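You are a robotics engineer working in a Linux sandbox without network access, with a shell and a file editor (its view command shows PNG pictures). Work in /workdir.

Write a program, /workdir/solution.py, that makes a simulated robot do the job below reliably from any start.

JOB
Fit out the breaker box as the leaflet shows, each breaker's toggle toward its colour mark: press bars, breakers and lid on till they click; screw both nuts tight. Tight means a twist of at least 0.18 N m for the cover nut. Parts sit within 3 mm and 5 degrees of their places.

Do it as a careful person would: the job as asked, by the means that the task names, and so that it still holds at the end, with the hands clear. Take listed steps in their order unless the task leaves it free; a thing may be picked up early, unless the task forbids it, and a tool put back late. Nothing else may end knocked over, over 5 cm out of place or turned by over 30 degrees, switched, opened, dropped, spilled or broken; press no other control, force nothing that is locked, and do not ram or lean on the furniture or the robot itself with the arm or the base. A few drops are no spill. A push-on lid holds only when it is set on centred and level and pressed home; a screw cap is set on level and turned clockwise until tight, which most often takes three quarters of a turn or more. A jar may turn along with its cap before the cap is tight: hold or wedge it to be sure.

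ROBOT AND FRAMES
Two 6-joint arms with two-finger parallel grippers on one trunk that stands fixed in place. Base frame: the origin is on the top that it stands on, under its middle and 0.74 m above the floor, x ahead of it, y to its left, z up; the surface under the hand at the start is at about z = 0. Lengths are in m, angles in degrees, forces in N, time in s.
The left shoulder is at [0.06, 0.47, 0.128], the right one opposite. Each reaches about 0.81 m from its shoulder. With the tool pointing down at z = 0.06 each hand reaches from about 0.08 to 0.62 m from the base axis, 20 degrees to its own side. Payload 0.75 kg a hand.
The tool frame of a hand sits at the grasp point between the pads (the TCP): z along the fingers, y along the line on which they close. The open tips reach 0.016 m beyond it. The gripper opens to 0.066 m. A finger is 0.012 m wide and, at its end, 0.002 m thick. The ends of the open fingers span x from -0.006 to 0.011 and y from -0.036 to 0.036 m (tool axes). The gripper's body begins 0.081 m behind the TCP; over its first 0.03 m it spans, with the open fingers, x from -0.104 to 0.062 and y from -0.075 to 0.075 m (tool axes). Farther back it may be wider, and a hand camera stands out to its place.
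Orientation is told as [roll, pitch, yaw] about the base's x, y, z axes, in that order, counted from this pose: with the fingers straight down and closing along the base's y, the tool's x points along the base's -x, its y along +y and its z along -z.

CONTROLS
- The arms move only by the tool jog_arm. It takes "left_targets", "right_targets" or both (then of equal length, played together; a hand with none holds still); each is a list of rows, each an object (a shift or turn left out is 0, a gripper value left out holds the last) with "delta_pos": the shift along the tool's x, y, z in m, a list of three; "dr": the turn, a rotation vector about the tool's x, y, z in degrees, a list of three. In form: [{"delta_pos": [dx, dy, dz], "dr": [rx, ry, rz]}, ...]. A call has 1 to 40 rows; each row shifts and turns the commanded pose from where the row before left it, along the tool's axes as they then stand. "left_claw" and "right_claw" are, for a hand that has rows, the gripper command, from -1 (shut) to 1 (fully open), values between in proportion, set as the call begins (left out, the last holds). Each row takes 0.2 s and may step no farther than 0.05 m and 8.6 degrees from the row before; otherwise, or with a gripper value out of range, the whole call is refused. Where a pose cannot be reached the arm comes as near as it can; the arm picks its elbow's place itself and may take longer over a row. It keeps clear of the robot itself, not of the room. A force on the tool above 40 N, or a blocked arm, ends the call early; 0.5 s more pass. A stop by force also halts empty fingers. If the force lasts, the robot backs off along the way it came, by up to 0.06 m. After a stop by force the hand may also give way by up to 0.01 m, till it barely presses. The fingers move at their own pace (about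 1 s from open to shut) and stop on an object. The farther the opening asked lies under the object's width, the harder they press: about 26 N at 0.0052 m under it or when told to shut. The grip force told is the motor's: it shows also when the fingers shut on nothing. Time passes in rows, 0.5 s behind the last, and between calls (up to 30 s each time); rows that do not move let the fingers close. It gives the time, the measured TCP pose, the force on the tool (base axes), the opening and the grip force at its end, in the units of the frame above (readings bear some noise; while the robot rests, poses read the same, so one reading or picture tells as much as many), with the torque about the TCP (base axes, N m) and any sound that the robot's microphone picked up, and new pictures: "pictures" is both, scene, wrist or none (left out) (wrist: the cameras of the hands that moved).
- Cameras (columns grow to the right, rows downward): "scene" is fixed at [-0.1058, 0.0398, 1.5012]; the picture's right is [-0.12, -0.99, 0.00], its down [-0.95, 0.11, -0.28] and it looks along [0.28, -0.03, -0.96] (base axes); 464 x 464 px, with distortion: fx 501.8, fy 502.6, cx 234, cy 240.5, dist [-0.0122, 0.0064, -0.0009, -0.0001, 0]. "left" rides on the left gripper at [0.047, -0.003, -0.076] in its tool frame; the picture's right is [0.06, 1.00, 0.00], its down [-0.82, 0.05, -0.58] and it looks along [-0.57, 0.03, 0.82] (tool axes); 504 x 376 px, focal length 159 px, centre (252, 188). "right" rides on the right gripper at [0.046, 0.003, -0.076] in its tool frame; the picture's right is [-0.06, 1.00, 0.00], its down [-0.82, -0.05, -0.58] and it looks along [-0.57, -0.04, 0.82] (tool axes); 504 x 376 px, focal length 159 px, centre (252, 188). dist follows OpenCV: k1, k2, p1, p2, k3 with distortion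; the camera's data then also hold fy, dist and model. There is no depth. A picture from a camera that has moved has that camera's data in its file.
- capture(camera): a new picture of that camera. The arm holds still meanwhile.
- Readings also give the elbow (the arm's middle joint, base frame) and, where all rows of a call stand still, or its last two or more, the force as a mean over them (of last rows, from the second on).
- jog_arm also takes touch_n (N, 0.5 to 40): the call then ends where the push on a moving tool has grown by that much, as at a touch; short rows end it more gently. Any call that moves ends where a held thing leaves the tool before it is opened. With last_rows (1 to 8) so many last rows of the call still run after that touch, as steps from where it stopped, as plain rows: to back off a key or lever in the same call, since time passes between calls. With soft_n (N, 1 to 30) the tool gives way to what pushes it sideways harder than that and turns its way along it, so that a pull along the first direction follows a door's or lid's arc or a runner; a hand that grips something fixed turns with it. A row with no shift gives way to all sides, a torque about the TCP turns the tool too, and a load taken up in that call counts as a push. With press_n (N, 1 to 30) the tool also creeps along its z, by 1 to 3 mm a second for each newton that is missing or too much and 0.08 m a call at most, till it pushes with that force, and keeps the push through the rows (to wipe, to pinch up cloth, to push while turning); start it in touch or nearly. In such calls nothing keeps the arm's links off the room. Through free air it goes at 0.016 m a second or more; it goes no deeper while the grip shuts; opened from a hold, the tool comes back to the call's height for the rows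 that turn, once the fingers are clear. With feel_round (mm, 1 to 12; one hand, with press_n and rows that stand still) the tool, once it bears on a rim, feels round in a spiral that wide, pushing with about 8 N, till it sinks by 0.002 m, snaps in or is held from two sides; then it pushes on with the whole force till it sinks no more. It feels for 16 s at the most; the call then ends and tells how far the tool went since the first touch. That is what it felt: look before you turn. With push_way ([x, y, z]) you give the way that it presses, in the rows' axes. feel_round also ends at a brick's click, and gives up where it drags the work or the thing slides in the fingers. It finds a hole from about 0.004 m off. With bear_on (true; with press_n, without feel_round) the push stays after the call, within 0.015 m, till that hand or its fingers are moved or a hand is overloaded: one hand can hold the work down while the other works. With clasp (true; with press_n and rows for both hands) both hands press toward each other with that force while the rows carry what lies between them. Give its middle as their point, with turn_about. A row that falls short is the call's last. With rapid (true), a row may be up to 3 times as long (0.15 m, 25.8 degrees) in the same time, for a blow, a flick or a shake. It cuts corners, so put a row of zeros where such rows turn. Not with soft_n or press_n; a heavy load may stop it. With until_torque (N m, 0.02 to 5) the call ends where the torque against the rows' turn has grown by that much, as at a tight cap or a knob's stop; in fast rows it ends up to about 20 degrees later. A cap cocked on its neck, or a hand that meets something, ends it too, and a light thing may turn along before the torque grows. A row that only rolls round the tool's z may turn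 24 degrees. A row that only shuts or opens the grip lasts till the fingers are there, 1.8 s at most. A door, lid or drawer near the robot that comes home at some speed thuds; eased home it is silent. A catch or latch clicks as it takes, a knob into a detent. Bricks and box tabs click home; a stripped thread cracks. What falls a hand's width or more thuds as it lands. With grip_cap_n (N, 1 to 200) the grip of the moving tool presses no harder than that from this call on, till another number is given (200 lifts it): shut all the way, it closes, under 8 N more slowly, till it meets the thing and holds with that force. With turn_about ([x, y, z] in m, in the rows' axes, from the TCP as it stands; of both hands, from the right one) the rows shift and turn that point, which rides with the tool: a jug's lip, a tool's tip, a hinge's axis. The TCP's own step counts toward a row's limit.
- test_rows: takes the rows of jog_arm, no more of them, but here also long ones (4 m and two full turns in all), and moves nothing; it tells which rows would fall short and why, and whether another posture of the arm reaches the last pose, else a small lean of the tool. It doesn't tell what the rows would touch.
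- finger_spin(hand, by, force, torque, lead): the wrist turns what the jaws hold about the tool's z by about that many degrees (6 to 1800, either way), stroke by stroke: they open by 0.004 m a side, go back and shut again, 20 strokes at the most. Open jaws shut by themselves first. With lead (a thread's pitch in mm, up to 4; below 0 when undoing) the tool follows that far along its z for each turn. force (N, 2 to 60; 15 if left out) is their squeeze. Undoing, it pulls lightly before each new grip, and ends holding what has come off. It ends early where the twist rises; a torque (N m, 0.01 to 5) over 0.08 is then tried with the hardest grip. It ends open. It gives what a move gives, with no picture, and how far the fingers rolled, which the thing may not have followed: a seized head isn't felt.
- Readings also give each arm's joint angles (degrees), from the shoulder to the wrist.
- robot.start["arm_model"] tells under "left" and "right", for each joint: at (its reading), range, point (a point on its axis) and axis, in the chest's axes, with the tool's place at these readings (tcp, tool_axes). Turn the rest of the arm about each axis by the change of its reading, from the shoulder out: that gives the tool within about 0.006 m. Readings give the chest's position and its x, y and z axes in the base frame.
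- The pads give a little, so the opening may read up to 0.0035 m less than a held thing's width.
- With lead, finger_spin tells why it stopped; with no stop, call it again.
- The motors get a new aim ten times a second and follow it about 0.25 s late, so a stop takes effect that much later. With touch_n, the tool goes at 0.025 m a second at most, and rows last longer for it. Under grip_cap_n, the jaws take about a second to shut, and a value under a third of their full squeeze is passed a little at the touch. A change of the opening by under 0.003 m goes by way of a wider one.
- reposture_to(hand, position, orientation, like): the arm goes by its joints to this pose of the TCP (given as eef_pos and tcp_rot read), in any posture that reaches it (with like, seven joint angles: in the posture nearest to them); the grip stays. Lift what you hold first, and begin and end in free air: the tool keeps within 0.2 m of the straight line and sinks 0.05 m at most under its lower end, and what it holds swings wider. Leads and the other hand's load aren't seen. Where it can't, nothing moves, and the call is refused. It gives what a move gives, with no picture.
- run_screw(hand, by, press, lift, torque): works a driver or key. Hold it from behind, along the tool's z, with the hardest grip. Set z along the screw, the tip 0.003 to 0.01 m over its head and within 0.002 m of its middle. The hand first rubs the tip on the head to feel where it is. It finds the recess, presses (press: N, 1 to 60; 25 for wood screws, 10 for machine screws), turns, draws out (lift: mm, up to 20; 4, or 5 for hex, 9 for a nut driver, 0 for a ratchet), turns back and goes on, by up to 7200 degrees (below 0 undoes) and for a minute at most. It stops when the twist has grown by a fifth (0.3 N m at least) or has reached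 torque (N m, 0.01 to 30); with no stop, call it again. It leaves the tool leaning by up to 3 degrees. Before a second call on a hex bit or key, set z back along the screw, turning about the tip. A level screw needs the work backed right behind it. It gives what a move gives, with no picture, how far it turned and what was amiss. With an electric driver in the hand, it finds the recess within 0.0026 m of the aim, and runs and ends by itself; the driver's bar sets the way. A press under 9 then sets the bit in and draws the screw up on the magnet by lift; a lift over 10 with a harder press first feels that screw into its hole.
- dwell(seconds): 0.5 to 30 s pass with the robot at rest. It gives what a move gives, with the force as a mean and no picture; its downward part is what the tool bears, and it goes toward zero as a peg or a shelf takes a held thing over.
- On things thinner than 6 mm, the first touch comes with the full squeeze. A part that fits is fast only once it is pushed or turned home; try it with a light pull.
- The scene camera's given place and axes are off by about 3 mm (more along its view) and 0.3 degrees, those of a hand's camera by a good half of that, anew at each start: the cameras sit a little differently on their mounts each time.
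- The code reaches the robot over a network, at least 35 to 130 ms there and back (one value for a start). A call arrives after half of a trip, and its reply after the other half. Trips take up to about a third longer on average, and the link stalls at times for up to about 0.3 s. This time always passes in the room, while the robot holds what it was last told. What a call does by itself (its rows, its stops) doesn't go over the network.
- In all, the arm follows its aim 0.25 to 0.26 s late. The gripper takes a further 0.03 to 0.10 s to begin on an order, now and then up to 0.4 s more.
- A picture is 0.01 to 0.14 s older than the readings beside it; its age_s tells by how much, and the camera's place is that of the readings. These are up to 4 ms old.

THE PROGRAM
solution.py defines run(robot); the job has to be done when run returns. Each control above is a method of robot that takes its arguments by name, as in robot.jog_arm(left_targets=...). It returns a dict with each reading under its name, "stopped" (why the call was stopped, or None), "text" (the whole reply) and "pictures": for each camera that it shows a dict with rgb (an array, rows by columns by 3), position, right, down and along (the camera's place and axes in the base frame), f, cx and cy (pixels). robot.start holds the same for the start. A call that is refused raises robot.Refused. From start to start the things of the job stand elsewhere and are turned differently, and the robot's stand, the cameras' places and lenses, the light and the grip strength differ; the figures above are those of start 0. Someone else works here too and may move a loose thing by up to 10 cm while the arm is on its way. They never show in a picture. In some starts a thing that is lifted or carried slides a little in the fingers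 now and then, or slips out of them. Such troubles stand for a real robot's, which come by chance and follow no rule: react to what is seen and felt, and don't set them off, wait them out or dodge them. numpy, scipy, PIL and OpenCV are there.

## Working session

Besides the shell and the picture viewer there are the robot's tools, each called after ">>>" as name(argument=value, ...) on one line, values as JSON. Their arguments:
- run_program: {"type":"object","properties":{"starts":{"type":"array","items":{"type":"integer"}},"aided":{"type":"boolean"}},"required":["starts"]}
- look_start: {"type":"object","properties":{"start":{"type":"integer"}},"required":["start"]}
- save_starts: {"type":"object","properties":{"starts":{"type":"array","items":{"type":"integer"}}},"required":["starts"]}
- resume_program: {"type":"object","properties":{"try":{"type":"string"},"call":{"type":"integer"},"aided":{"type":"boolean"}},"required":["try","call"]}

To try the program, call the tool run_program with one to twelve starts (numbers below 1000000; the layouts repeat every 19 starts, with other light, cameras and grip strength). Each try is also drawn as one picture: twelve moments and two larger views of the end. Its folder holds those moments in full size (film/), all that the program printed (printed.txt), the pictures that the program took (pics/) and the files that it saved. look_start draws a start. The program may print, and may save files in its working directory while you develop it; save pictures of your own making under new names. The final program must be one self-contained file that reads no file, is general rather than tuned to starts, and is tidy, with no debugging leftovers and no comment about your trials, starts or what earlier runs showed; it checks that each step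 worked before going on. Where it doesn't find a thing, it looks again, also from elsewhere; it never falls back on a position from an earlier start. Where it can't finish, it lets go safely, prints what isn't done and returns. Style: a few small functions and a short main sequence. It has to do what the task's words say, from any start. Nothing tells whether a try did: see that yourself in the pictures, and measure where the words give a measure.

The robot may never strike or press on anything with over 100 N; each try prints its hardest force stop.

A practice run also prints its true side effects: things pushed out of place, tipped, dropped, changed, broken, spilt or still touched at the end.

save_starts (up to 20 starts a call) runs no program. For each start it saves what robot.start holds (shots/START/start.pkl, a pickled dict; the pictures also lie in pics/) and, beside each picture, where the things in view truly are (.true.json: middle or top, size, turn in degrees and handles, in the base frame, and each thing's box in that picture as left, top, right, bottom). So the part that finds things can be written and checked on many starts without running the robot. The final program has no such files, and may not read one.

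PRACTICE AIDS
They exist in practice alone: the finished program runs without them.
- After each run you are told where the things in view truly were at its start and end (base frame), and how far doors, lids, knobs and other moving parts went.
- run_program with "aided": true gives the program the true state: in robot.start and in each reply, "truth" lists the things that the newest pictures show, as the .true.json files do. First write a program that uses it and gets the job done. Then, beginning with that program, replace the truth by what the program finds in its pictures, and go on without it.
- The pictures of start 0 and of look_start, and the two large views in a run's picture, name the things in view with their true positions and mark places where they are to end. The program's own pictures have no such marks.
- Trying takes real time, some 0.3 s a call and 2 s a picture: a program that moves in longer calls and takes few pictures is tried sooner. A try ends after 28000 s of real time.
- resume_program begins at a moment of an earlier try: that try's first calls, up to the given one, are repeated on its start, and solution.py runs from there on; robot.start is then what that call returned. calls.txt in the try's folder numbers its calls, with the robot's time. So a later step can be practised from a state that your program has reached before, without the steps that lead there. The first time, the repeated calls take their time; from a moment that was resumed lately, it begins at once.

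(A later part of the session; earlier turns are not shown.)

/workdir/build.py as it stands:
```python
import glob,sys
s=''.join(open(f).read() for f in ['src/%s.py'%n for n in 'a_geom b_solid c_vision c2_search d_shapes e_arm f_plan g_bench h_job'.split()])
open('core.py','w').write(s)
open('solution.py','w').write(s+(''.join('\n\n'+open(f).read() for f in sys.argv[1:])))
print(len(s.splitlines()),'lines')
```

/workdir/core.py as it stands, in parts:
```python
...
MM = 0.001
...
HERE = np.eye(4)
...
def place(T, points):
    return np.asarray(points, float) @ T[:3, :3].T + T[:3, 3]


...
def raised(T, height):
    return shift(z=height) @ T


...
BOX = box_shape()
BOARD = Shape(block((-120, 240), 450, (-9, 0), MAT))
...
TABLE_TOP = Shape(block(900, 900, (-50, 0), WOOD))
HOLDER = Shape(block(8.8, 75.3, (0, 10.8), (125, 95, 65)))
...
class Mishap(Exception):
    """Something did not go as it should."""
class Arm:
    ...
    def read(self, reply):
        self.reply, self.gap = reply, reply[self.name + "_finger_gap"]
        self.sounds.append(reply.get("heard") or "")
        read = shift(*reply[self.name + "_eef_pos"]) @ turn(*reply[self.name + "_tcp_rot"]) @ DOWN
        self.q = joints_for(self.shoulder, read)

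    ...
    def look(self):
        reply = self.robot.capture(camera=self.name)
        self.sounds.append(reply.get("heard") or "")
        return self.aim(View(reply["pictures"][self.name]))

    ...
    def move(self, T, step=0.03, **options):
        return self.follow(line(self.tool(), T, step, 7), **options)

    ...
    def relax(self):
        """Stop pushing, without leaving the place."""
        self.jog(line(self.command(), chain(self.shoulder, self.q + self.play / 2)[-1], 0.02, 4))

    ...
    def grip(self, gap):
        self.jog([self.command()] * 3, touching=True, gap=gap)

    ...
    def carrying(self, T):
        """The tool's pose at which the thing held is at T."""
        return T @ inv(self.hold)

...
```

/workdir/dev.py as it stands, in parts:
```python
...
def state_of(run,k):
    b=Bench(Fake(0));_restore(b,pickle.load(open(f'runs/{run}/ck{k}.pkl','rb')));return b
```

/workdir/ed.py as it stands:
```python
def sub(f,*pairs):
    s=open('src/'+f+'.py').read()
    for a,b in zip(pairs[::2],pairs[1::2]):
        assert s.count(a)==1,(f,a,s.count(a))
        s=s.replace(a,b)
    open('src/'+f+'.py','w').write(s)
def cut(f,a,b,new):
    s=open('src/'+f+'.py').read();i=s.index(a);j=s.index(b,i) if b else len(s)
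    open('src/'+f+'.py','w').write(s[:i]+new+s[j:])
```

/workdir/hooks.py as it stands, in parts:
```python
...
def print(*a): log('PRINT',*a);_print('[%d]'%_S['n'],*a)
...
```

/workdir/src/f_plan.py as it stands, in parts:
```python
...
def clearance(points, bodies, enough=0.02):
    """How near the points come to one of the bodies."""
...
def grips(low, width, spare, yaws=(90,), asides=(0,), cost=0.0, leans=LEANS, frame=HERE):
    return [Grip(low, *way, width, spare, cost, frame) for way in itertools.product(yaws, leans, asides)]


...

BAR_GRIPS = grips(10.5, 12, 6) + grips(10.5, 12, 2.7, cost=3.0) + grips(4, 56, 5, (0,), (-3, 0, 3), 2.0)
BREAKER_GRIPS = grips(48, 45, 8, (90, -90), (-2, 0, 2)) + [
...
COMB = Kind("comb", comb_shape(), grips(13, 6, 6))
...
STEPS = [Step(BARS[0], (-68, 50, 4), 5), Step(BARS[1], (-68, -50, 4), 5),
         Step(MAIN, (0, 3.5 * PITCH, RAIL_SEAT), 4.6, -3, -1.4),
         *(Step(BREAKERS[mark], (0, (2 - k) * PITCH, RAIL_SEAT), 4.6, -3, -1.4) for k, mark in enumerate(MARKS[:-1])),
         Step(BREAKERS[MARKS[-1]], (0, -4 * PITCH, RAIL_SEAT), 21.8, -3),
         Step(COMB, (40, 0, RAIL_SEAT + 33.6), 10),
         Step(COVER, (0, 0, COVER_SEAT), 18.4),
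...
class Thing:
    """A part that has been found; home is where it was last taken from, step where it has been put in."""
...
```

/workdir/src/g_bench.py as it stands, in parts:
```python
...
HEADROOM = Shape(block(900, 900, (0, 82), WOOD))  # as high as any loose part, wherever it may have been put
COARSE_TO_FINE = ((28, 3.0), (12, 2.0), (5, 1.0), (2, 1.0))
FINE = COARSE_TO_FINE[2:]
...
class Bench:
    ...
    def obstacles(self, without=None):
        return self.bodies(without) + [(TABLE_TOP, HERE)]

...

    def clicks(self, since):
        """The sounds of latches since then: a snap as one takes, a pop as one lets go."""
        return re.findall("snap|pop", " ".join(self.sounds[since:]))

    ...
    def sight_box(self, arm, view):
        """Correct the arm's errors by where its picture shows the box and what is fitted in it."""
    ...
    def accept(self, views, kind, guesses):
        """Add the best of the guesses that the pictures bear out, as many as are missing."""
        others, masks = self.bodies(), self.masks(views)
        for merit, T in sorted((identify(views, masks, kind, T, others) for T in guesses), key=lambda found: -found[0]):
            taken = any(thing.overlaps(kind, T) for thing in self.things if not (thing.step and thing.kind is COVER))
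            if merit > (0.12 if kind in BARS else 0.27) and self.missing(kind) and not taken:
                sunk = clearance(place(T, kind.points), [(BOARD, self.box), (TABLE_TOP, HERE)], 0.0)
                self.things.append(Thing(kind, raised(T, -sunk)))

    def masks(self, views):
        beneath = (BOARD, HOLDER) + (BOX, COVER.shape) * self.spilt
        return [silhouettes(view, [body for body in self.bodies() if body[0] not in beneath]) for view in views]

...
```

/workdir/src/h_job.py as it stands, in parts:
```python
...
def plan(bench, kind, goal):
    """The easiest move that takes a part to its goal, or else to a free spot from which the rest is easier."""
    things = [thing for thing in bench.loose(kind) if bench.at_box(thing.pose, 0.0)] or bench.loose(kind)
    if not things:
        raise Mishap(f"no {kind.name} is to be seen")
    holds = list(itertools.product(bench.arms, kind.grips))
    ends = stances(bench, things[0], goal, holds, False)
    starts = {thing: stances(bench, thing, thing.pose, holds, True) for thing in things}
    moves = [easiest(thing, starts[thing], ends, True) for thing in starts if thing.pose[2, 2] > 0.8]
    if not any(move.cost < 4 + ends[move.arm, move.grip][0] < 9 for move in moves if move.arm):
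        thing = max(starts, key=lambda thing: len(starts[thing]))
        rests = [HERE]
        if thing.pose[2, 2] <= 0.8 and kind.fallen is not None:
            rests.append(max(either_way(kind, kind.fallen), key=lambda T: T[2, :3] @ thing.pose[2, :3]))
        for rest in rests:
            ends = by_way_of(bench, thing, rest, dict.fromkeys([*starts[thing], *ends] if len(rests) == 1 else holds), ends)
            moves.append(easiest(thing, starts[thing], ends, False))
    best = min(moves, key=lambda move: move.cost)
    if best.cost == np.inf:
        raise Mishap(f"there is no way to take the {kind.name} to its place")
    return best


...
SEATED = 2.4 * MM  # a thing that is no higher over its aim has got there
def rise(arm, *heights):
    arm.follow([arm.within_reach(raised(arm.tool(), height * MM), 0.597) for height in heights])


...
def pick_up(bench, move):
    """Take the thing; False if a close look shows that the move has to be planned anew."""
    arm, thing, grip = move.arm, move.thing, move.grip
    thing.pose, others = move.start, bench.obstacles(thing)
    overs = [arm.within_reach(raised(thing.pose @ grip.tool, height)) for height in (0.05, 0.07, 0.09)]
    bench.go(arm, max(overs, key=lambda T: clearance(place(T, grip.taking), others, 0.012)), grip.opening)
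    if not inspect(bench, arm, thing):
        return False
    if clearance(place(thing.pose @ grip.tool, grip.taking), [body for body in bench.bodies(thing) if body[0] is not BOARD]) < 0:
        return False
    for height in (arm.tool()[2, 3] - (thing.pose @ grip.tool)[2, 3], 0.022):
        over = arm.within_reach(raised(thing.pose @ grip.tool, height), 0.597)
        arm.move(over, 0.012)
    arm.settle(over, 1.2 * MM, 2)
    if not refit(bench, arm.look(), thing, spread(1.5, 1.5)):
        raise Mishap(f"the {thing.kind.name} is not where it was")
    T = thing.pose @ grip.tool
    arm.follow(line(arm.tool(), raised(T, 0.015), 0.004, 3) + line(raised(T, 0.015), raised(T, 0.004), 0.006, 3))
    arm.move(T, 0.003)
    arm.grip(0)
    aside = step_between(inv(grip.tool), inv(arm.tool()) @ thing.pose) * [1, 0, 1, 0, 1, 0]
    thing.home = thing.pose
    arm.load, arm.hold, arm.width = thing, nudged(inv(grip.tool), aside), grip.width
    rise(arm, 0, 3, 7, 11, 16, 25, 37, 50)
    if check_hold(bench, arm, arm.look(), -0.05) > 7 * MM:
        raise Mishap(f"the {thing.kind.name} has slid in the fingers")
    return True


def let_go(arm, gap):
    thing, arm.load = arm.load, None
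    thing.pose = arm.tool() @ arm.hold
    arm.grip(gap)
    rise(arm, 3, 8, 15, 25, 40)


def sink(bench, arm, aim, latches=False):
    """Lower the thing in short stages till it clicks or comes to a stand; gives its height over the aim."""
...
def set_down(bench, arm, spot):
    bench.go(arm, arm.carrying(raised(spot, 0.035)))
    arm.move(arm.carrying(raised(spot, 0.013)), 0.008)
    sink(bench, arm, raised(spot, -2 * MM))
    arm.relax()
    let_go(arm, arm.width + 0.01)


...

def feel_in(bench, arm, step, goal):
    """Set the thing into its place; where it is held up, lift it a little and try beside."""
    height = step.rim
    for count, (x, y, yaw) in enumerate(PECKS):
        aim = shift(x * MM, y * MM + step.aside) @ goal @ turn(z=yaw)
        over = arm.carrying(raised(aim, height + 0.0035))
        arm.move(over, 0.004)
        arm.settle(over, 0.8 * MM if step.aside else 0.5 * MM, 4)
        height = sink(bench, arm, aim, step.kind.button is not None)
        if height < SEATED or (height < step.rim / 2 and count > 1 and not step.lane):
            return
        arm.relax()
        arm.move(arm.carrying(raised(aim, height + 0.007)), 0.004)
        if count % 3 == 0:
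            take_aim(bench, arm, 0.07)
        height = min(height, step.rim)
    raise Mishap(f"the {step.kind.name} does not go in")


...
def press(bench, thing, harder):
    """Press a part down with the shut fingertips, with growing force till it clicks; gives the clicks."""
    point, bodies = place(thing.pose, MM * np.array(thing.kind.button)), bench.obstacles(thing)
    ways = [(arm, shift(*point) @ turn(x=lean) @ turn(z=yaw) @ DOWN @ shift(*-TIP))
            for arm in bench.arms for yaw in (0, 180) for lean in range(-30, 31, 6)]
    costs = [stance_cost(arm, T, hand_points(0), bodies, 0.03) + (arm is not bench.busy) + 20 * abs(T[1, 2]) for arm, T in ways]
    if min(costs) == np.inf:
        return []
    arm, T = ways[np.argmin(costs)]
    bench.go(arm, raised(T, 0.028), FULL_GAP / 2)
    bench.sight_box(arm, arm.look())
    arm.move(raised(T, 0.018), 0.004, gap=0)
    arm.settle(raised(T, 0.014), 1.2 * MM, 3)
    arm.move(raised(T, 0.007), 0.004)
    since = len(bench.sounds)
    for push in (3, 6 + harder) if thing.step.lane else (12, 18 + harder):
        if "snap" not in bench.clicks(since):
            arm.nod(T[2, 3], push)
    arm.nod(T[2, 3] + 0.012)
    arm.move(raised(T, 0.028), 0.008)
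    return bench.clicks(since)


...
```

```bash
cd /workdir && for r in 018_start21 020_start28 021_start29 022_start27; do grep -B4 "sight False" runs/$r/log.txt | grep -v "\. jog" | cut -c1-120; echo; done; cat src/c_vision.py | sed -n 1,200p
```

```text
[1174 1598]  > take_aim 
[1175 1598]   look pic 263 right [305.6 141.9 116. ] yaw -119.9 tilt 47.3
[1175 1598]   sight False 0.29 n617 [0. 0. 0.] [0. 0. 0.]
--
[1202 1625]  > take_aim 
[1203 1625]   look pic 264 right [313.4 134.5 118.1] yaw -120.6 tilt 53.2
[1203 1625]   sight False 0.29 n632 [0. 0. 0.] [0. 0. 0.]
--
[1306 1754]   look pic 281 left [321.1 172.1 134.5] yaw -111.9 tilt 1.2
[1306 1754]   sight True 0.40 n402 [-0.8  0.2 -0.1] [-0.   0.   0.1]
[1308 1756]   look pic 282 left [327.6 177.2 140.9] yaw -151.5 tilt 1.8
[1308 1756]   sight False 0.39 n1094 [0. 0. 0.] [0. 0. 0.]

[450 650] > insert 
[451 655]  > take_aim 
[452 655]   look pic 104 left [256.1 -29.9 190.6] yaw 89.4 tilt 10.4
[452 655]   sight False 0.29 n1359 [0. 0. 0.] [0. 0. 0.]

[416 650] > insert 
[417 656]  > take_aim 
[418 656]   look pic 113 left [263.3  22.6 189.3] yaw 90.1 tilt 1.2
[418 656]   sight False 0.31 n1265 [0. 0. 0.] [0. 0. 0.]

[407 610] > insert 
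[408 616]  > take_aim 
[409 616]   look pic 102 left [262.1  77.1 178.5] yaw 90.6 tilt 1.0
[409 616]   sight False 0.30 n1310 [0. 0. 0.] [0. 0. 0.]



# ---------------------------------------------------------------- pictures

class View:
    """One picture with its camera; self.pose maps the camera's axes into the base frame."""

    def __init__(self, picture):
        axes = np.array([picture[k] for k in ("right", "down", "along")], float).T
        self.pose = pose(Rotation.from_matrix(axes).as_matrix(), picture["position"])
        self.focal = np.array([picture["f"], picture.get("fy", picture["f"])], float)
        self.centre = np.array([picture["cx"], picture["cy"]]) - 0.5
        self.rgb = np.asarray(picture["rgb"], np.float32)
        if picture.get("dist") is not None:
            K = np.array([[self.focal[0], 0, self.centre[0]], [0, self.focal[1], self.centre[1]], [0, 0, 1]])
            self.rgb = cv2.undistort(self.rgb, K, np.asarray(picture["dist"], float))
        self.size = np.array(self.rgb.shape[1::-1])
        self.hidden = np.zeros(self.rgb.shape[:2], np.float32)

    def project(self, points):
        """Pixels and depths of points."""
        local = place(inv(self.pose), points)
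        return local[..., :2] / np.maximum(local[..., 2:], 1e-4) * self.focal + self.centre, local[..., 2]

    def rays(self, uv):
        flat = (uv - self.centre) / self.focal
        return np.concatenate([flat, np.ones_like(flat[..., :1])], -1) @ self.pose[:3, :3].T

    def at_height(self, uv, z):
        rays = self.rays(np.asarray(uv, float))
        return self.pose[:3, 3] + rays * (z - self.pose[2, 3]) / np.minimum(rays[..., 2:], -1e-3)

    def inside(self, uv, margin=0):
        return np.all((uv >= margin) & (uv <= self.size - 1 - margin), -1)


def sample(image, uv):
    uv = np.asarray(uv, np.float32)
    return cv2.remap(image, uv[..., 0], uv[..., 1], cv2.INTER_LINEAR, borderMode=cv2.BORDER_REPLICATE)


def cast(view, bodies, uv):
    """Colour, depth and index of the body that each pixel sees; bodies are (shape, pose) pairs."""
    flat = uv.reshape(-1, 2)
    rays, (u, v) = view.rays(flat), flat.T.copy()
    depth, owner = np.full(len(flat), 9.0), np.full(len(flat), -1)
    colour = np.tile(WOOD, (len(flat), 1)).astype(np.float32)
    for index, (shape, T) in enumerate(bodies):
        eye = place(inv(T), view.pose[:3, 3])
        for solid in shape.solids:
            corners, far = view.project(place(T, solid.corners))
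            if far.max() < 0.005:
                continue
            (u0, v0), (u1, v1) = (corners.min(0), corners.max(0)) if far.min() > 0.005 else ((-1e9,) * 2, (1e9,) * 2)
            near = np.flatnonzero((u >= u0) & (u <= u1) & (v >= v0) & (v <= v1))
            if not len(near):
                continue
            normals = solid.normals @ T[:3, :3].T
            slope = normals @ rays[near].T + 1e-12
            reach = (solid.offsets - solid.normals @ eye)[:, None] / slope
            entries = np.where(slope < 0, reach, -9.0)
            entry = entries.max(0)
            hit = (entry < np.where(slope > 0, reach, 9.0).min(0)) & (entry > 0) & (entry < depth[near])
            shaded = solid.colours * (SIDE_LIGHT + (1 - SIDE_LIGHT) * normals[:, 2:])
            depth[near[hit]], owner[near[hit]] = entry[hit], index
            colour[near[hit]] = shaded[entries[:, hit].argmax(0)]
    shape = uv.shape[:-1]
    return colour.reshape(*shape, 3), depth.reshape(shape), owner.reshape(shape)


# ---------------------------------------------------------------- matching a shape's edges with a picture

STEP, HALF = 0.5, 7  # an edge's profile: its spacing in pixels, and its points on either side
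CHANNELS = np.array([[0.5, 0.65, 0.35], [0.75, -0.75, 0.0], [0.3, 0.3, -0.6]], np.float32).T


def edge_points(view, bodies, spacing):
    """Points along the bodies' edges, evenly spread in the picture, with the edges' directions."""
    ends = np.concatenate([place(T, shape.edges) for shape, T in bodies])
    lengths = np.linalg.norm(ends[:, 1] - ends[:, 0], axis=1)
    counts = np.ceil(lengths / MM).astype(int)
    edge = np.repeat(np.arange(len(ends)), counts)
    share = (np.arange(len(edge)) - np.repeat(np.cumsum(counts) - counts, counts) + 0.5) / counts[edge]
    along = (ends[:, 1] - ends[:, 0])[edge]
    points = ends[edge, 0] + share[:, None] * along
    uv, depth = view.project(points)
    tangent = view.project(points + 0.01 * along / counts[edge, None])[0] - uv
    seen = view.inside(uv, 3) & (depth > 0.02)
    travelled = np.cumsum(100 * np.linalg.norm(tangent, axis=1) * seen) // spacing
    keep = np.flatnonzero(np.diff(travelled, prepend=0) > 0)
    return points[keep], unit(tangent[keep]) @ [[0, 1], [-1, 0]]


def edge_matches(view, bodies, others, reach, scale=1.0, spacing=3.0):
    """For points on the visible edges: how well the picture agrees at each shift across the edge."""
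    points, normal = edge_points(view, bodies, spacing * scale)
    if len(points):
        uv, depth = view.project(points)
        colour, seen, _ = cast(view, bodies + others, uv[:, None] + normal[:, None] * [[-0.3], [0.3]])
        keep = (seen.max(1) > depth - 0.7 * MM) & (np.abs(colour[:, 0] - colour[:, 1]).sum(1) > 30)
        keep &= sample(view.hidden, uv[None])[0] == 0
        points, normal = points[keep], normal[keep]
    if len(points) < 4:
        return None
    uv = view.project(points)[0]

    def across(count, step=STEP):
        return uv[:, None] + normal[:, None] * (np.arange(-count, count + 1) * step * scale)[:, None]

    drawn = cast(view, bodies + others, across(2 * HALF + 6, STEP / 2) + normal[:, None] * STEP * scale / 4)[0]
    drawn = cv2.GaussianBlur(drawn @ CHANNELS, (13, 1), 3.0)
    expected = (drawn[:, 7:-4:2] + drawn[:, 8:-3:2] - drawn[:, 3:-8:2] - drawn[:, 4:-7:2]) / 2
    image = view.rgb if scale == 1 else cv2.GaussianBlur(view.rgb, (0, 0), 0.7 * np.sqrt(scale ** 2 - 1))
    shifts = int(np.ceil(reach / (STEP * scale)))
    line, sideways = across(HALF + shifts + 1), (normal @ [[0, 1], [-1, 0]])[:, None] * scale
    real = sum(sample(image, line + k * sideways) for k in (-1, 0, 1)) @ CHANNELS / 3
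    real = real[:, 2:] - real[:, :-2]
    real[sample(view.hidden, line[:, 1:-1]) > 0] = 0
    window = np.hanning(2 * HALF + 3)[1:-1].astype(np.float32)
    slid = np.lib.stride_tricks.sliding_window_view(real, 2 * HALF + 1, axis=1)
    agreement = np.einsum("nsck,nkc->ns", slid, expected * window[:, None])
    energy = np.lib.stride_tricks.sliding_window_view((real ** 2).sum(2), 2 * HALF + 1, axis=1) @ window
    agreement /= np.sqrt((energy + EDGE_NOISE) * ((expected ** 2).sum(2) @ window + 1)[:, None])
    return points, normal / (STEP * scale), np.maximum(agreement, 0) ** 2


EDGE_NOISE = 500.0


def pixel_rates(view, points, normal, origin):
    """How far each point moves across its edge for a shift of its body and a turn about origin."""
    uv, depth = view.project(points)
    local = np.c_[normal * view.focal, -(normal * (uv - view.centre)).sum(1)] / depth[:, None]
    rates = local @ view.pose[:3, :3].T
    return np.c_[rates, np.cross(points - origin, rates)]


def read_curves(curves, shifts):
    """The curves' values at the shifts (trials by points), zero beyond their ends."""
    padded = np.pad(curves, ((0, 0), (1, 1)))
    return padded[np.arange(len(curves)), np.clip(np.rint(shifts + padded.shape[1] // 2), 0, padded.shape[1] - 1).astype(int)]


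def peaks_near(curves, shifts, width):
    """Each curve's best peak near its shift: place and height."""
    middle, rows = curves.shape[1] // 2, np.arange(len(curves))
    offsets = np.arange(1, curves.shape[1] - 1) - middle
    is_peak = (curves[:, 1:-1] >= curves[:, :-2]) & (curves[:, 1:-1] > curves[:, 2:])
    best = (curves[:, 1:-1] * is_peak * np.exp(-0.5 * ((offsets - shifts[:, None]) / width) ** 2)).argmax(1)
    left, top, right = (curves[rows, best + k] for k in range(3))
    return offsets[best] + 0.5 * (right - left) / np.maximum(2 * top - left - right, 1e-6), top * is_peak[rows, best]


def spread(shifts_mm, turns_deg):
    """The covariance of a pose with these standard errors (one number or three for each)."""
    return np.diag(np.r_[np.ones(3) * shifts_mm * MM, np.radians(np.ones(3) * turns_deg)] ** 2)


def best_step(curves, rates, prior, rng):
    """Search the likely pose steps for the one at which most edges agree with the picture."""
    weight, mean, cov = np.linalg.inv(prior), np.zeros(6), prior
    for width in (3.0, 2.0, 1.5, 1.0, 0.5):
        steps = np.r_[[mean], mean + rng.standard_normal((700, 6)) @ np.linalg.cholesky(cov).T]
        smooth = cv2.GaussianBlur(curves, (13, 1), width)
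        merit = read_curves(smooth, steps @ rates.T).mean(1) - 0.002 * ((steps @ weight) * steps).sum(1)
        best = steps[np.argsort(-merit)[:20]]
        mean, cov = best[:4].mean(0), np.cov(best.T) + 0.03 * cov
    return mean


class Fit:
    """The pose of a group of bodies in a picture, found from a guess with covariance prior.

    bodies are (shape, pose in the group's frame); others hide them or lie behind them.
    score is the mean agreement of the visible edges, from 0 to 1."""

    def __init__(self, view, bodies, guess, prior, others=(), passes=((8, 1.0), (3, 1.0), (2, 1.0))):
        self.pose, self.cov, self.score, self.count = guess, prior, 0.0, 0
        self.evidence = np.zeros((6, 6))
        rng, weight = np.random.default_rng(0), np.linalg.inv(prior)
        for reach, scale in passes:
            found = edge_matches(view, [(s, self.pose @ T) for s, T in bodies], list(others), reach, scale)
            if found is None:
                self.score, self.count = 0.0, 0
                return
            points, normal, curves = found
            rates, gone = pixel_rates(view, points, normal, self.pose[:3, 3]), step_between(guess, self.pose)
            step = best_step(curves, rates, self.cov_to_search(prior, rates, reach / scale), rng) if reach > 3 else np.zeros(6)
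            for width in (2.5, 1.8, 1.2, 1.0):
                peak, height = peaks_near(curves, rates @ step, width)
                trust = height ** 2 * np.exp(-0.5 * ((peak - rates @ step) / width) ** 2)
                self.evidence = (rates.T * trust) @ rates / (2.0 + 0.03 * trust.sum())
                pull = rates.T @ (trust * peak) / (2.0 + 0.03 * trust.sum())
                step = np.linalg.solve(self.evidence + weight, pull - weight @ gone)
            self.pose, self.cov = nudged(self.pose, step), np.linalg.inv(self.evidence + weight)
            self.score, self.count = read_curves(curves, (rates @ step)[None]).mean(), len(points)

    @staticmethod
    def cov_to_search(prior, rates, reach):
        return np.linalg.inv(np.linalg.inv(prior) + rates.T @ rates / len(rates) / (reach / STEP / 1.5) ** 2)
```

```bash
cd /workdir && grep -H "PRINT" runs/0{18,19,20,21,22}_*/log.txt | sed 's/runs.//;s/.log.txt//' | cut -c1-130 | awk -F'PRINT' '{k=$2; split($1,a,":"); key=a[1] k; if(!(key in s)){s[key]=1; print}}'
```

```text
018_start21:[706 975] PRINT Mishap: the nut does not sit in its place.
018_start21:[741 1029] PRINT Mishap: the nut is no longer held as it was.
018_start21:[999 1366] PRINT Mishap: the nut does not go in.
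018_start21:[1436 1981] PRINT Stopped: the nut could not be fitted. Not done: nut, nut, lid.
019_start24:[220 326] PRINT Mishap: the earth bar does not go in.
019_start24:[845 1279] PRINT Mishap: the fingers have no hold on the nut.
019_start28:[486 766] PRINT Mishap: there is no way to take the nut to its place.
019_start28:[552 868] PRINT Stopped: the nut could not be fitted. Not done: nut, lid.
019_start31:[501 787] PRINT Mishap: there is no way to take the nut to its place.
019_start31:[571 893] PRINT Stopped: the nut could not be fitted. Not done: nut, lid.
019_start36:[118 213] PRINT Mishap: no earth bar is to be seen.
020_start20:[222 376] PRINT Mishap: the yellow breaker is no longer held as it was.
020_start20:[250 428] PRINT Mishap: the yellow breaker is not where it was.
020_start28:[630 964] PRINT Mishap: the lid is no longer held as it was.
020_start36:[91 194] PRINT Mishap: the earth bar is not where it was.
020_start36:[179 348] PRINT Mishap: the main block is no longer held as it was.
020_start36:[405 682] PRINT Mishap: the yellow breaker is no longer held as it was.
021_start20:[498 764] PRINT Mishap: the cover is not where it was.
021_start20:[604 943] PRINT Stopped: the cover could not be fitted. Not done: cover, nut, nut, lid.
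021_start25:[580 952] PRINT Mishap: the lid is not where it was.
021_start29:[111 217] PRINT Mishap: stopped in row 4 (right hand): the held thing left the tool; the commanded pose is now the mea
022_start20:[269 448] PRINT Mishap: the red breaker has slid in the fingers.
022_start33:[332 506] PRINT Mishap: there is no way to take the comb to its place.
022_start33:[413 619] PRINT Stopped: the comb could not be fitted. Not done: comb, cover, nut, nut, lid.
022_start34:[209 369] PRINT Mishap: the neutral bar does not sit in its place.
022_start34:[225 401] PRINT Mishap: stopped in row 7 (right hand): the force on the tool passed its limit at 40 N (the readings ar
```

```bash
cd /workdir && for r in runs/0{18,19,20,21,22}_*; do grep -A5 "> press" $r/log.txt | grep -o "sight [A-Za-z]* [0-9.]*" | awk '{print $3}'; done | sort -n | paste -sd' ' | cut -c1-400
cat > /tmp/e.py <<'E'
exec(open('ed.py').read())
sub('f_plan','grips(10.5, 12, 6) + grips(10.5, 12, 2.7, cost=3.0) + grips(4, 56','grips(12.5, 12, 6) + grips(12.5, 12, 2.7, cost=3.0) + grips(4, 56')
sub('g_bench','''                sunk = clearance(place(T, kind.points), [(BOARD, self.box), (TABLE_TOP, HERE)], 0.0)
                self.things.append(Thing(kind, raised(T, -sunk)))
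''','''                self.things.append(Thing(kind, self.propped(kind, T)))
''','''    def clicks(self, since):''','''    def propped(self, kind, T):
        """T, raised as far as a part there would be sunk in what it lies on."""
        return raised(T, -clearance(place(T, kind.points), [body for body in self.obstacles() if body[0] in SUPPORTS], 0.0))

    def clicks(self, since):''','''COARSE_TO_FINE =''','''SUPPORTS = (TABLE_TOP, BOARD, HOLDER)
COARSE_TO_FINE =''','''beneath = (BOARD, HOLDER) + (BOX''','''beneath = SUPPORTS + (BOX''')
sub('h_job','''    holds = list(itertools.product(bench.arms, kind.grips))
''','''    for thing in things:
        thing.pose = bench.propped(kind, thing.pose)
    holds = list(itertools.product(bench.arms, kind.grips))
''','''if body[0] is not BOARD]) < 0:''','''if body[0] not in SUPPORTS]) < 0:''',
'''    arm.grip(gap)
    rise(arm, 3, 8, 15, 25, 40)
''','''    arm.grip(gap)
    if arm.gap > gap + 0.6 * MM:  # the fingers have slipped down round something wider
        arm.grip(arm.gap + 3 * MM)
    rise(arm, 3, 8, 15, 25, 40)
''','''    """Set the thing into its place; where it is held up, lift it a little and try beside."""''',
'''    """Set the thing into its place; where it is held up, lift it a little and try beside. True if it has clicked."""''',
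'''            return
        arm.relax()
        arm.move(arm.carrying(raised(aim, height + 0.007)), 0.004)''','''            return latches and height < SEATED
        arm.relax()
        arm.move(arm.carrying(raised(aim, height + 0.007)), 0.004)''',
'''    height = step.rim
''','''    height, latches = step.rim, step.kind.button is not None
''','''sink(bench, arm, aim, step.kind.button is not None)''','''sink(bench, arm, aim, latches)''',
'''    feel_in(bench, arm, step, goal)
    if not step.kind.button:
        arm.relax()''','''    if not feel_in(bench, arm, step, goal):
        arm.relax()''',
'''    bench.sight_box(arm, arm.look())
    arm.move(raised(T, 0.018), 0.004, gap=0)''','''    if not bench.sight_box(arm, arm.look()):
        raise Mishap("the box is not where it was")
    arm.move(raised(T, 0.018), 0.004, gap=0)''')
E
python3 /tmp/e.py && python3 build.py hooks.py && python3 - <<'E'
from dev import *
b=state_of('022_start33',10);b.spilt=False
m=plan(b,COMB,b.box@STEPS[10].seat);print(m.cost,m.arm.name,m.start[:3,3])
E
for r in runs/02[12]_*; do grep -A1 "> let_go" $r/log.txt | grep -o "claw': [-0-9.]*}.*gap [0-9.]*" | sed "s/claw': //;s/}.*gap//" | awk '{printf "%.1f ",$2-($1+1)*33}'; echo; done
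```

```text
0.02 0.02 0.02 0.02 0.02 0.03 0.47 0.48 0.48 0.48 0.48 0.48 0.49 0.49 0.50 0.50 0.51 0.51 0.51 0.52 0.52 0.52 0.52 0.53 0.53 0.54 0.54 0.54 0.54 0.54 0.54 0.55 0.55 0.55 0.55 0.55 0.55 0.55 0.56 0.56 0.56 0.57 0.57 0.57 0.57 0.58 0.58 0.58 0.58 0.59 0.59 0.59 0.60 0.60 0.60 0.60 0.60 0.60 0.61 0.61 0.61 0.61 0.61 0.61 0.62 0.62 0.62 0.62 0.62 0.62 0.63 0.63 0.63 0.63 0.63 0.63 0.64 0.64 0.64 0.64 
1580 lines
5.414056817506339 right [ 0.51 -0.03  0.01]
-0.2 -0.2 0.4 0.1 0.1 0.1 0.1 0.1 0.1 0.1 -0.1 
0.0 -0.4 0.6 0.2 0.6 0.6 0.2 0.2 0.6 0.2 -0.1 0.5 0.4 0.4 0.0 
0.6 0.0 0.4 0.2 -0.1 0.2 -0.4 0.2 0.2 0.2 -0.1 0.5 -0.4 -0.4 -0.2 
-0.2 -0.2 0.4 0.2 0.2 0.2 0.2 0.2 0.2 0.2 -0.3 0.6 0.2 -0.0 -0.2 
0.4 -0.2 0.4 0.1 0.1 0.1 0.1 0.1 0.2 0.1 0.1 -0.4 0.6 -0.3 -0.3 0.9 
0.1 0.5 0.0 0.4 0.8 0.4 0.4 0.8 0.0 0.8 -0.1 -0.4 0.1 -0.3 -0.6 
0.0 -0.5 -0.6 0.2 0.2 0.8 0.5 1.3 -0.3 0.2 
-0.2 1.5 
```

```bash
cd /workdir && sed -i 's/arm.gap > gap + 0.6 \* MM:/arm.gap > gap + MM:/' src/h_job.py && python3 build.py hooks.py && nproc
```

```text
1580 lines
2
```

>>> run_program(starts=[35,22,23,26,32,37,52,53], aided=true)

```text
start 35: the program ran to its end; ended at 995 s after 599 calls; force stops 0; side effects: none; picture: runs/023_start35/film.png
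truly, at the start (base frame, m): busbar comb middle [0.51, -0.075, 0.024], turned -90.0 degrees; breaker box cover middle [0.398, 0.321, 0.045], turned -154.0 degrees; earth terminal bar middle [0.451, -0.148, 0.021], turned 171.0 degrees; neutral terminal bar middle [0.538, -0.223, 0.021], turned -85.0 degrees; main breaker block middle [0.525, -0.359, 0.046], turned -4.0 degrees; twenty amp breaker middle [0.445, -0.29, 0.046], turned -90.0 degrees; ten amp breaker middle [0.3, -0.41, 0.046], turned -90.0 degrees; sixteen amp breaker middle [0.3, -0.29, 0.046], turned -90.0 degrees; sixteen amp breaker middle [0.445, -0.41, 0.046], turned -90.0 degrees; twenty amp breaker middle [0.3, -0.47, 0.046], turned -90.0 degrees; ten amp breaker middle [0.445, -0.35, 0.046], turned -90.0 degrees; sixteen amp breaker middle [0.3, -0.35, 0.046], turned -90.0 degrees; cover nut middle [0.457, 0.076, 0.019], turned 51.0 degrees; cover nut middle [0.443, 0.028, 0.019], turned -103.0 degrees; window lid middle [0.375, 0.137, 0.021], turned 0.0 degrees; breaker box back middle [0.315, -0.075, 0.052], turned -90.0 degrees
truly, at the end (base frame, m): breaker box cover middle [0.314, -0.075, 0.059], turned 90.0 degrees; main breaker block middle [0.314, -0.011, 0.054], turned -90.0 degrees; twenty amp breaker middle [0.314, -0.111, 0.054], turned -90.0 degrees; ten amp breaker middle [0.314, -0.129, 0.054], turned -90.0 degrees; sixteen amp breaker middle [0.314, -0.093, 0.054], turned -90.0 degrees; sixteen amp breaker middle [0.314, -0.147, 0.054], turned -90.0 degrees; twenty amp breaker middle [0.314, -0.038, 0.054], turned -90.0 degrees; ten amp breaker middle [0.314, -0.056, 0.054], turned -90.0 degrees; sixteen amp breaker middle [0.314, -0.074, 0.054], turned -90.0 degrees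; cover nut middle [0.314, 0.051, 0.09], turned 142.0 degrees; cover nut middle [0.314, -0.199, 0.09], turned -62.0 degrees; window lid middle [0.314, -0.075, 0.099], turned 90.0 degrees; breaker box back middle [0.314, -0.074, 0.052], turned -90.0 degrees; breaker box work board middle [0.374, -0.075, 0.01], turned -90.0 degrees
[115] Mishap: stopped in row 4 (right hand): the held thing left the tool; the commanded pose is now the measured one.

start 22: the program ran to its end; ended at 905 s after 562 calls; force stops 0; side effects: none; picture: runs/023_start22/film.png
truly, at the start (base frame, m): busbar comb middle [0.51, 0.025, 0.024], turned -90.0 degrees; breaker box cover middle [0.369, 0.443, 0.045], turned -139.0 degrees; earth terminal bar middle [0.546, -0.241, 0.021], turned -22.0 degrees; neutral terminal bar middle [0.474, 0.15, 0.021], turned 83.0 degrees; main breaker block middle [0.202, -0.282, 0.046], turned 0.0 degrees; twenty amp breaker middle [0.445, -0.19, 0.046], turned -90.0 degrees; ten amp breaker middle [0.3, -0.31, 0.046], turned -90.0 degrees; sixteen amp breaker middle [0.3, -0.19, 0.046], turned -90.0 degrees; sixteen amp breaker middle [0.445, -0.31, 0.046], turned -90.0 degrees; twenty amp breaker middle [0.3, -0.37, 0.046], turned -90.0 degrees; ten amp breaker middle [0.445, -0.25, 0.046], turned -90.0 degrees; sixteen amp breaker middle [0.3, -0.25, 0.046], turned -90.0 degrees; cover nut middle [0.521, 0.229, 0.019], turned 174.0 degrees; cover nut middle [0.535, -0.351, 0.019], turned 43.0 degrees; window lid middle [0.375, 0.237, 0.021], turned 0.0 degrees; breaker box back middle [0.315, 0.025, 0.052], turned -90.0 degrees
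truly, at the end (base frame, m): breaker box cover middle [0.313, 0.024, 0.059], turned 90.0 degrees; main breaker block middle [0.313, 0.088, 0.054], turned -90.0 degrees; twenty amp breaker middle [0.312, -0.012, 0.054], turned -90.0 degrees; ten amp breaker middle [0.312, -0.03, 0.054], turned -90.0 degrees; sixteen amp breaker middle [0.312, 0.006, 0.054], turned -90.0 degrees; sixteen amp breaker middle [0.312, -0.048, 0.054], turned -90.0 degrees; twenty amp breaker middle [0.313, 0.061, 0.054], turned -90.0 degrees; ten amp breaker middle [0.313, 0.043, 0.054], turned -90.0 degrees; sixteen amp breaker middle [0.313, 0.024, 0.054], turned -90.0 degrees; cover nut middle [0.313, 0.149, 0.09], turned 138.0 degrees; cover nut middle [0.312, -0.101, 0.09], turned -155.0 degrees; window lid middle [0.313, 0.024, 0.099], turned -90.0 degrees; breaker box back middle [0.313, 0.024, 0.052], turned -90.0 degrees

start 23: the program ran to its end; ended at 928 s after 572 calls; force stops 0; side effects: none; picture: runs/023_start23/film.png
truly, at the start (base frame, m): busbar comb middle [0.46, 0.075, 0.024], turned -90.0 degrees; breaker box cover middle [0.356, 0.519, 0.045], turned 5.0 degrees; earth terminal bar middle [0.523, -0.198, 0.017], turned -31.0 degrees; neutral terminal bar middle [0.439, 0.289, 0.021], turned -61.0 degrees; main breaker block middle [0.347, -0.415, 0.042], turned -15.0 degrees; twenty amp breaker middle [0.395, -0.14, 0.046], turned -90.0 degrees; ten amp breaker middle [0.25, -0.26, 0.046], turned -90.0 degrees; sixteen amp breaker middle [0.25, -0.14, 0.046], turned -90.0 degrees; sixteen amp breaker middle [0.395, -0.26, 0.046], turned -90.0 degrees; twenty amp breaker middle [0.25, -0.32, 0.046], turned -90.0 degrees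; ten amp breaker middle [0.395, -0.2, 0.046], turned -90.0 degrees; sixteen amp breaker middle [0.25, -0.2, 0.046], turned -90.0 degrees; cover nut middle [0.468, 0.192, 0.019], turned -125.0 degrees; cover nut middle [0.382, 0.18, 0.019], turned -152.0 degrees; window lid middle [0.287, 0.303, 0.021], turned -180.0 degrees; breaker box back middle [0.265, 0.075, 0.052], turned -90.0 degrees
truly, at the end (base frame, m): breaker box cover middle [0.264, 0.075, 0.059], turned -90.0 degrees; main breaker block middle [0.264, 0.138, 0.054], turned -90.0 degrees; twenty amp breaker middle [0.264, 0.038, 0.054], turned -90.0 degrees; ten amp breaker middle [0.264, 0.02, 0.054], turned -90.0 degrees; sixteen amp breaker middle [0.264, 0.074, 0.054], turned -90.0 degrees; sixteen amp breaker middle [0.264, 0.056, 0.054], turned -90.0 degrees; twenty amp breaker middle [0.264, 0.111, 0.054], turned -90.0 degrees; ten amp breaker middle [0.264, 0.093, 0.054], turned -90.0 degrees; sixteen amp breaker middle [0.264, 0.002, 0.054], turned -90.0 degrees; cover nut middle [0.264, 0.199, 0.09], turned -86.0 degrees; cover nut middle [0.264, -0.051, 0.09], turned -49.0 degrees; window lid middle [0.264, 0.075, 0.099], turned -90.0 degrees; breaker box back middle [0.264, 0.074, 0.052], turned -90.0 degrees; breaker box work board middle [0.325, 0.075, 0.01], turned -90.0 degrees

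start 26: the program ran to its end; ended at 1056 s after 651 calls; force stops 0; side effects: none; picture: runs/023_start26/film.png
truly, at the start (base frame, m): busbar comb middle [0.51, 0.025, 0.024], turned -90.0 degrees; breaker box cover middle [0.315, 0.447, 0.045], turned 84.0 degrees; earth terminal bar middle [0.439, -0.038, 0.021], turned -95.0 degrees; neutral terminal bar middle [0.481, 0.061, 0.021], turned -84.0 degrees; main breaker block middle [0.277, -0.444, 0.043], turned -179.0 degrees; twenty amp breaker middle [0.445, -0.19, 0.046], turned -90.0 degrees; ten amp breaker middle [0.3, -0.31, 0.046], turned -90.0 degrees; sixteen amp breaker middle [0.3, -0.19, 0.046], turned -90.0 degrees; sixteen amp breaker middle [0.445, -0.31, 0.046], turned -90.0 degrees; twenty amp breaker middle [0.3, -0.37, 0.046], turned -90.0 degrees; ten amp breaker middle [0.445, -0.25, 0.046], turned -90.0 degrees; sixteen amp breaker middle [0.3, -0.25, 0.046], turned -90.0 degrees; cover nut middle [0.533, 0.139, 0.019], turned -14.0 degrees; cover nut middle [0.593, -0.255, 0.01], turned -35.0 degrees; window lid middle [0.472, 0.273, 0.021], turned -94.0 degrees; breaker box back middle [0.315, 0.025, 0.052], turned -90.0 degrees
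truly, at the end (base frame, m): breaker box cover middle [0.314, 0.024, 0.059], turned -90.0 degrees; main breaker block middle [0.314, 0.088, 0.054], turned -90.0 degrees; twenty amp breaker middle [0.314, -0.012, 0.054], turned -90.0 degrees; ten amp breaker middle [0.314, 0.043, 0.054], turned -90.0 degrees; sixteen amp breaker middle [0.314, -0.048, 0.054], turned -90.0 degrees; sixteen amp breaker middle [0.314, 0.024, 0.054], turned -90.0 degrees; twenty amp breaker middle [0.314, 0.061, 0.054], turned -90.0 degrees; ten amp breaker middle [0.314, -0.03, 0.054], turned -90.0 degrees; sixteen amp breaker middle [0.314, 0.006, 0.054], turned -90.0 degrees; cover nut middle [0.314, 0.149, 0.09], turned 96.0 degrees; cover nut middle [0.314, -0.101, 0.09], turned -33.0 degrees; window lid middle [0.314, 0.024, 0.099], turned 90.0 degrees; breaker box back middle [0.314, 0.024, 0.052], turned -90.0 degrees

start 32: the program ran to its end; ended at 1053 s after 662 calls; force stops 0; side effects: none; picture: runs/023_start32/film.png
truly, at the start (base frame, m): busbar comb middle [0.46, 0.075, 0.024], turned -90.0 degrees; breaker box cover middle [0.386, 0.491, 0.045], turned 150.0 degrees; earth terminal bar middle [0.424, 0.15, 0.021], turned -116.0 degrees; neutral terminal bar middle [0.393, -0.064, 0.021], turned -62.0 degrees; main breaker block middle [0.485, -0.374, 0.043], turned 151.0 degrees; twenty amp breaker middle [0.395, -0.14, 0.046], turned -90.0 degrees; ten amp breaker middle [0.25, -0.26, 0.046], turned -90.0 degrees; sixteen amp breaker middle [0.25, -0.14, 0.046], turned -90.0 degrees; sixteen amp breaker middle [0.395, -0.26, 0.046], turned -90.0 degrees; twenty amp breaker middle [0.25, -0.32, 0.046], turned -90.0 degrees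; ten amp breaker middle [0.395, -0.2, 0.046], turned -90.0 degrees; sixteen amp breaker middle [0.25, -0.2, 0.046], turned -90.0 degrees; cover nut middle [0.243, 0.299, 0.019], turned 157.0 degrees; cover nut middle [0.384, -0.317, 0.019], turned -106.0 degrees; window lid middle [0.398, 0.278, 0.021], turned -5.0 degrees; breaker box back middle [0.265, 0.075, 0.052], turned -90.0 degrees
truly, at the end (base frame, m): breaker box cover middle [0.265, 0.072, 0.059], turned 90.0 degrees; main breaker block middle [0.265, 0.136, 0.054], turned -90.0 degrees; twenty amp breaker middle [0.264, 0.036, 0.054], turned -90.0 degrees; ten amp breaker middle [0.264, 0.091, 0.054], turned -90.0 degrees; sixteen amp breaker middle [0.264, 0.0, 0.054], turned -90.0 degrees; sixteen amp breaker middle [0.264, 0.073, 0.054], turned -90.0 degrees; twenty amp breaker middle [0.265, 0.109, 0.054], turned -90.0 degrees; ten amp breaker middle [0.264, 0.018, 0.054], turned -90.0 degrees; sixteen amp breaker middle [0.264, 0.055, 0.054], turned -90.0 degrees; cover nut middle [0.265, 0.198, 0.09], turned -18.0 degrees; cover nut middle [0.264, -0.052, 0.09], turned 122.0 degrees; window lid middle [0.265, 0.072, 0.099], turned -90.0 degrees; breaker box back middle [0.264, 0.073, 0.052], turned -90.0 degrees; breaker box work board middle [0.324, 0.073, 0.01], turned -90.0 degrees
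[421] Mishap: the cover is no longer held as it was.

start 37: the program ran to its end; ended at 823 s after 456 calls; force stops 0; side effects: none; picture: runs/023_start37/film.png
truly, at the start (base frame, m): busbar comb middle [0.51, 0.025, 0.024], turned -90.0 degrees; breaker box cover middle [0.45, 0.403, 0.044], turned -1.0 degrees; earth terminal bar middle [0.532, -0.257, 0.021], turned 40.0 degrees; neutral terminal bar middle [0.464, 0.042, 0.021], turned -117.0 degrees; main breaker block middle [0.406, -0.439, 0.043], turned 180.0 degrees; twenty amp breaker middle [0.445, -0.19, 0.046], turned -90.0 degrees; ten amp breaker middle [0.3, -0.31, 0.046], turned -90.0 degrees; sixteen amp breaker middle [0.3, -0.19, 0.046], turned -90.0 degrees; sixteen amp breaker middle [0.445, -0.31, 0.046], turned -90.0 degrees; twenty amp breaker middle [0.3, -0.37, 0.046], turned -90.0 degrees; ten amp breaker middle [0.445, -0.25, 0.046], turned -90.0 degrees; sixteen amp breaker middle [0.3, -0.25, 0.046], turned -90.0 degrees; cover nut middle [0.524, 0.201, 0.019], turned 123.0 degrees; cover nut middle [0.529, -0.189, 0.019], turned -170.0 degrees; window lid middle [0.375, 0.237, 0.021], turned 0.0 degrees; breaker box back middle [0.315, 0.025, 0.052], turned -90.0 degrees
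truly, at the end (base frame, m): busbar comb middle [0.51, 0.025, 0.024], turned -90.0 degrees; breaker box cover middle [0.45, 0.403, 0.044], turned -2.0 degrees; earth terminal bar middle [0.247, 0.074, 0.025], turned 90.0 degrees; neutral terminal bar middle [0.247, -0.026, 0.025], turned -90.0 degrees; main breaker block middle [0.315, 0.088, 0.054], turned -90.0 degrees; twenty amp breaker middle [0.315, -0.012, 0.054], turned -90.0 degrees; ten amp breaker middle [0.315, 0.042, 0.054], turned -90.0 degrees; sixteen amp breaker middle [0.357, -0.175, 0.018], turned -141.0 degrees; sixteen amp breaker middle [0.315, 0.024, 0.054], turned -90.0 degrees; twenty amp breaker middle [0.315, 0.061, 0.054], turned -90.0 degrees; ten amp breaker middle [0.315, -0.03, 0.054], turned -90.0 degrees; sixteen amp breaker middle [0.315, 0.006, 0.054], turned -90.0 degrees; cover nut middle [0.524, 0.201, 0.019], turned 123.0 degrees; cover nut middle [0.529, -0.189, 0.019], turned -170.0 degrees; window lid middle [0.375, 0.237, 0.021], turned 0.0 degrees; breaker box back middle [0.315, 0.024, 0.052], turned -90.0 degrees
[331] Mishap: the yellow breaker has slid in the fingers.
[332] Mishap: the yellow breaker is no longer held as it was.
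[364] Mishap: stopped in row 21 (right hand): the arm was blocked (upper arm on something outside); the commanded pose is now the measured one.
[389] Mishap: the yellow breaker is not where it was.
[418] Mishap: stopped in row 23 (right hand): the arm was blocked (upper arm on something outside); the commanded pose is now the measured one.
[453] Mishap: the yellow breaker is no longer held as it was.
[453] Stopped: the yellow breaker could not be fitted. Not done: yellow breaker, comb, cover, nut, nut, lid.

start 52: the program ran to its end; ended at 958 s after 588 calls; force stops 1, the hardest at 40 N; side effects: none; picture: runs/023_start52/film.png
truly, at the start (base frame, m): busbar comb middle [0.51, -0.025, 0.024], turned -90.0 degrees; breaker box cover middle [0.385, 0.413, 0.045], turned -140.0 degrees; earth terminal bar middle [0.43, -0.173, 0.021], turned 78.0 degrees; neutral terminal bar middle [0.464, 0.029, 0.021], turned -124.0 degrees; main breaker block middle [0.499, -0.53, 0.037], turned 87.0 degrees; twenty amp breaker middle [0.445, -0.24, 0.046], turned -90.0 degrees; ten amp breaker middle [0.3, -0.36, 0.046], turned -90.0 degrees; sixteen amp breaker middle [0.3, -0.24, 0.046], turned -90.0 degrees; sixteen amp breaker middle [0.445, -0.36, 0.046], turned -90.0 degrees; twenty amp breaker middle [0.3, -0.42, 0.046], turned -90.0 degrees; ten amp breaker middle [0.445, -0.3, 0.046], turned -90.0 degrees; sixteen amp breaker middle [0.3, -0.3, 0.046], turned -90.0 degrees; cover nut middle [0.544, 0.1, 0.019], turned 104.0 degrees; cover nut middle [0.429, 0.099, 0.019], turned 175.0 degrees; window lid middle [0.375, 0.187, 0.021], turned 0.0 degrees; breaker box back middle [0.315, -0.025, 0.052], turned -90.0 degrees
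truly, at the end (base frame, m): breaker box cover middle [0.314, -0.025, 0.059], turned -90.0 degrees; main breaker block middle [0.314, 0.038, 0.054], turned -90.0 degrees; twenty amp breaker middle [0.314, -0.062, 0.054], turned -90.0 degrees; ten amp breaker middle [0.314, -0.08, 0.054], turned -90.0 degrees; sixteen amp breaker middle [0.314, -0.044, 0.054], turned -90.0 degrees; sixteen amp breaker middle [0.314, -0.098, 0.054], turned -90.0 degrees; twenty amp breaker middle [0.314, 0.011, 0.054], turned -90.0 degrees; ten amp breaker middle [0.314, -0.007, 0.054], turned -90.0 degrees; sixteen amp breaker middle [0.314, -0.026, 0.054], turned -90.0 degrees; cover nut middle [0.314, -0.151, 0.09], turned 87.0 degrees; cover nut middle [0.314, 0.099, 0.09], turned -47.0 degrees; window lid middle [0.314, -0.025, 0.099], turned -90.0 degrees

start 53: the program ran to its end; ended at 1222 s after 764 calls; force stops 0; side effects: none; picture: runs/023_start53/film.png
truly, at the start (base frame, m): busbar comb middle [0.51, 0.075, 0.024], turned -90.0 degrees; breaker box cover middle [0.399, 0.507, 0.045], turned -172.0 degrees; earth terminal bar middle [0.452, 0.159, 0.021], turned 58.0 degrees; neutral terminal bar middle [0.543, -0.218, 0.021], turned -93.0 degrees; main breaker block middle [0.412, -0.446, 0.037], turned 116.0 degrees; twenty amp breaker middle [0.445, -0.14, 0.046], turned -90.0 degrees; ten amp breaker middle [0.3, -0.26, 0.046], turned -90.0 degrees; sixteen amp breaker middle [0.3, -0.14, 0.046], turned -90.0 degrees; sixteen amp breaker middle [0.445, -0.26, 0.046], turned -90.0 degrees; twenty amp breaker middle [0.3, -0.32, 0.046], turned -90.0 degrees; ten amp breaker middle [0.445, -0.2, 0.046], turned -90.0 degrees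; sixteen amp breaker middle [0.3, -0.2, 0.046], turned -90.0 degrees; cover nut middle [0.499, 0.319, 0.019], turned -176.0 degrees; cover nut middle [0.272, -0.1, 0.019], turned 159.0 degrees; window lid middle [0.375, 0.287, 0.021], turned 0.0 degrees; breaker box back middle [0.315, 0.075, 0.052], turned -90.0 degrees
truly, at the end (base frame, m): breaker box cover middle [0.313, 0.075, 0.059], turned 90.0 degrees; main breaker block middle [0.313, 0.139, 0.054], turned -90.0 degrees; twenty amp breaker middle [0.314, 0.039, 0.054], turned -90.0 degrees; ten amp breaker middle [0.314, 0.021, 0.054], turned -90.0 degrees; sixteen amp breaker middle [0.314, 0.002, 0.054], turned -90.0 degrees; sixteen amp breaker middle [0.313, 0.075, 0.054], turned -90.0 degrees; twenty amp breaker middle [0.313, 0.112, 0.054], turned -90.0 degrees; ten amp breaker middle [0.313, 0.093, 0.054], turned -90.0 degrees; sixteen amp breaker middle [0.314, 0.057, 0.054], turned -90.0 degrees; cover nut middle [0.313, 0.2, 0.09], turned 170.0 degrees; cover nut middle [0.314, -0.05, 0.09], turned -9.0 degrees; window lid middle [0.313, 0.075, 0.099], turned -90.0 degrees; breaker box back middle [0.313, 0.075, 0.052], turned -90.0 degrees; breaker box work board middle [0.374, 0.076, 0.01], turned -90.0 degrees
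[576] Mishap: the nut is not where it was.
```

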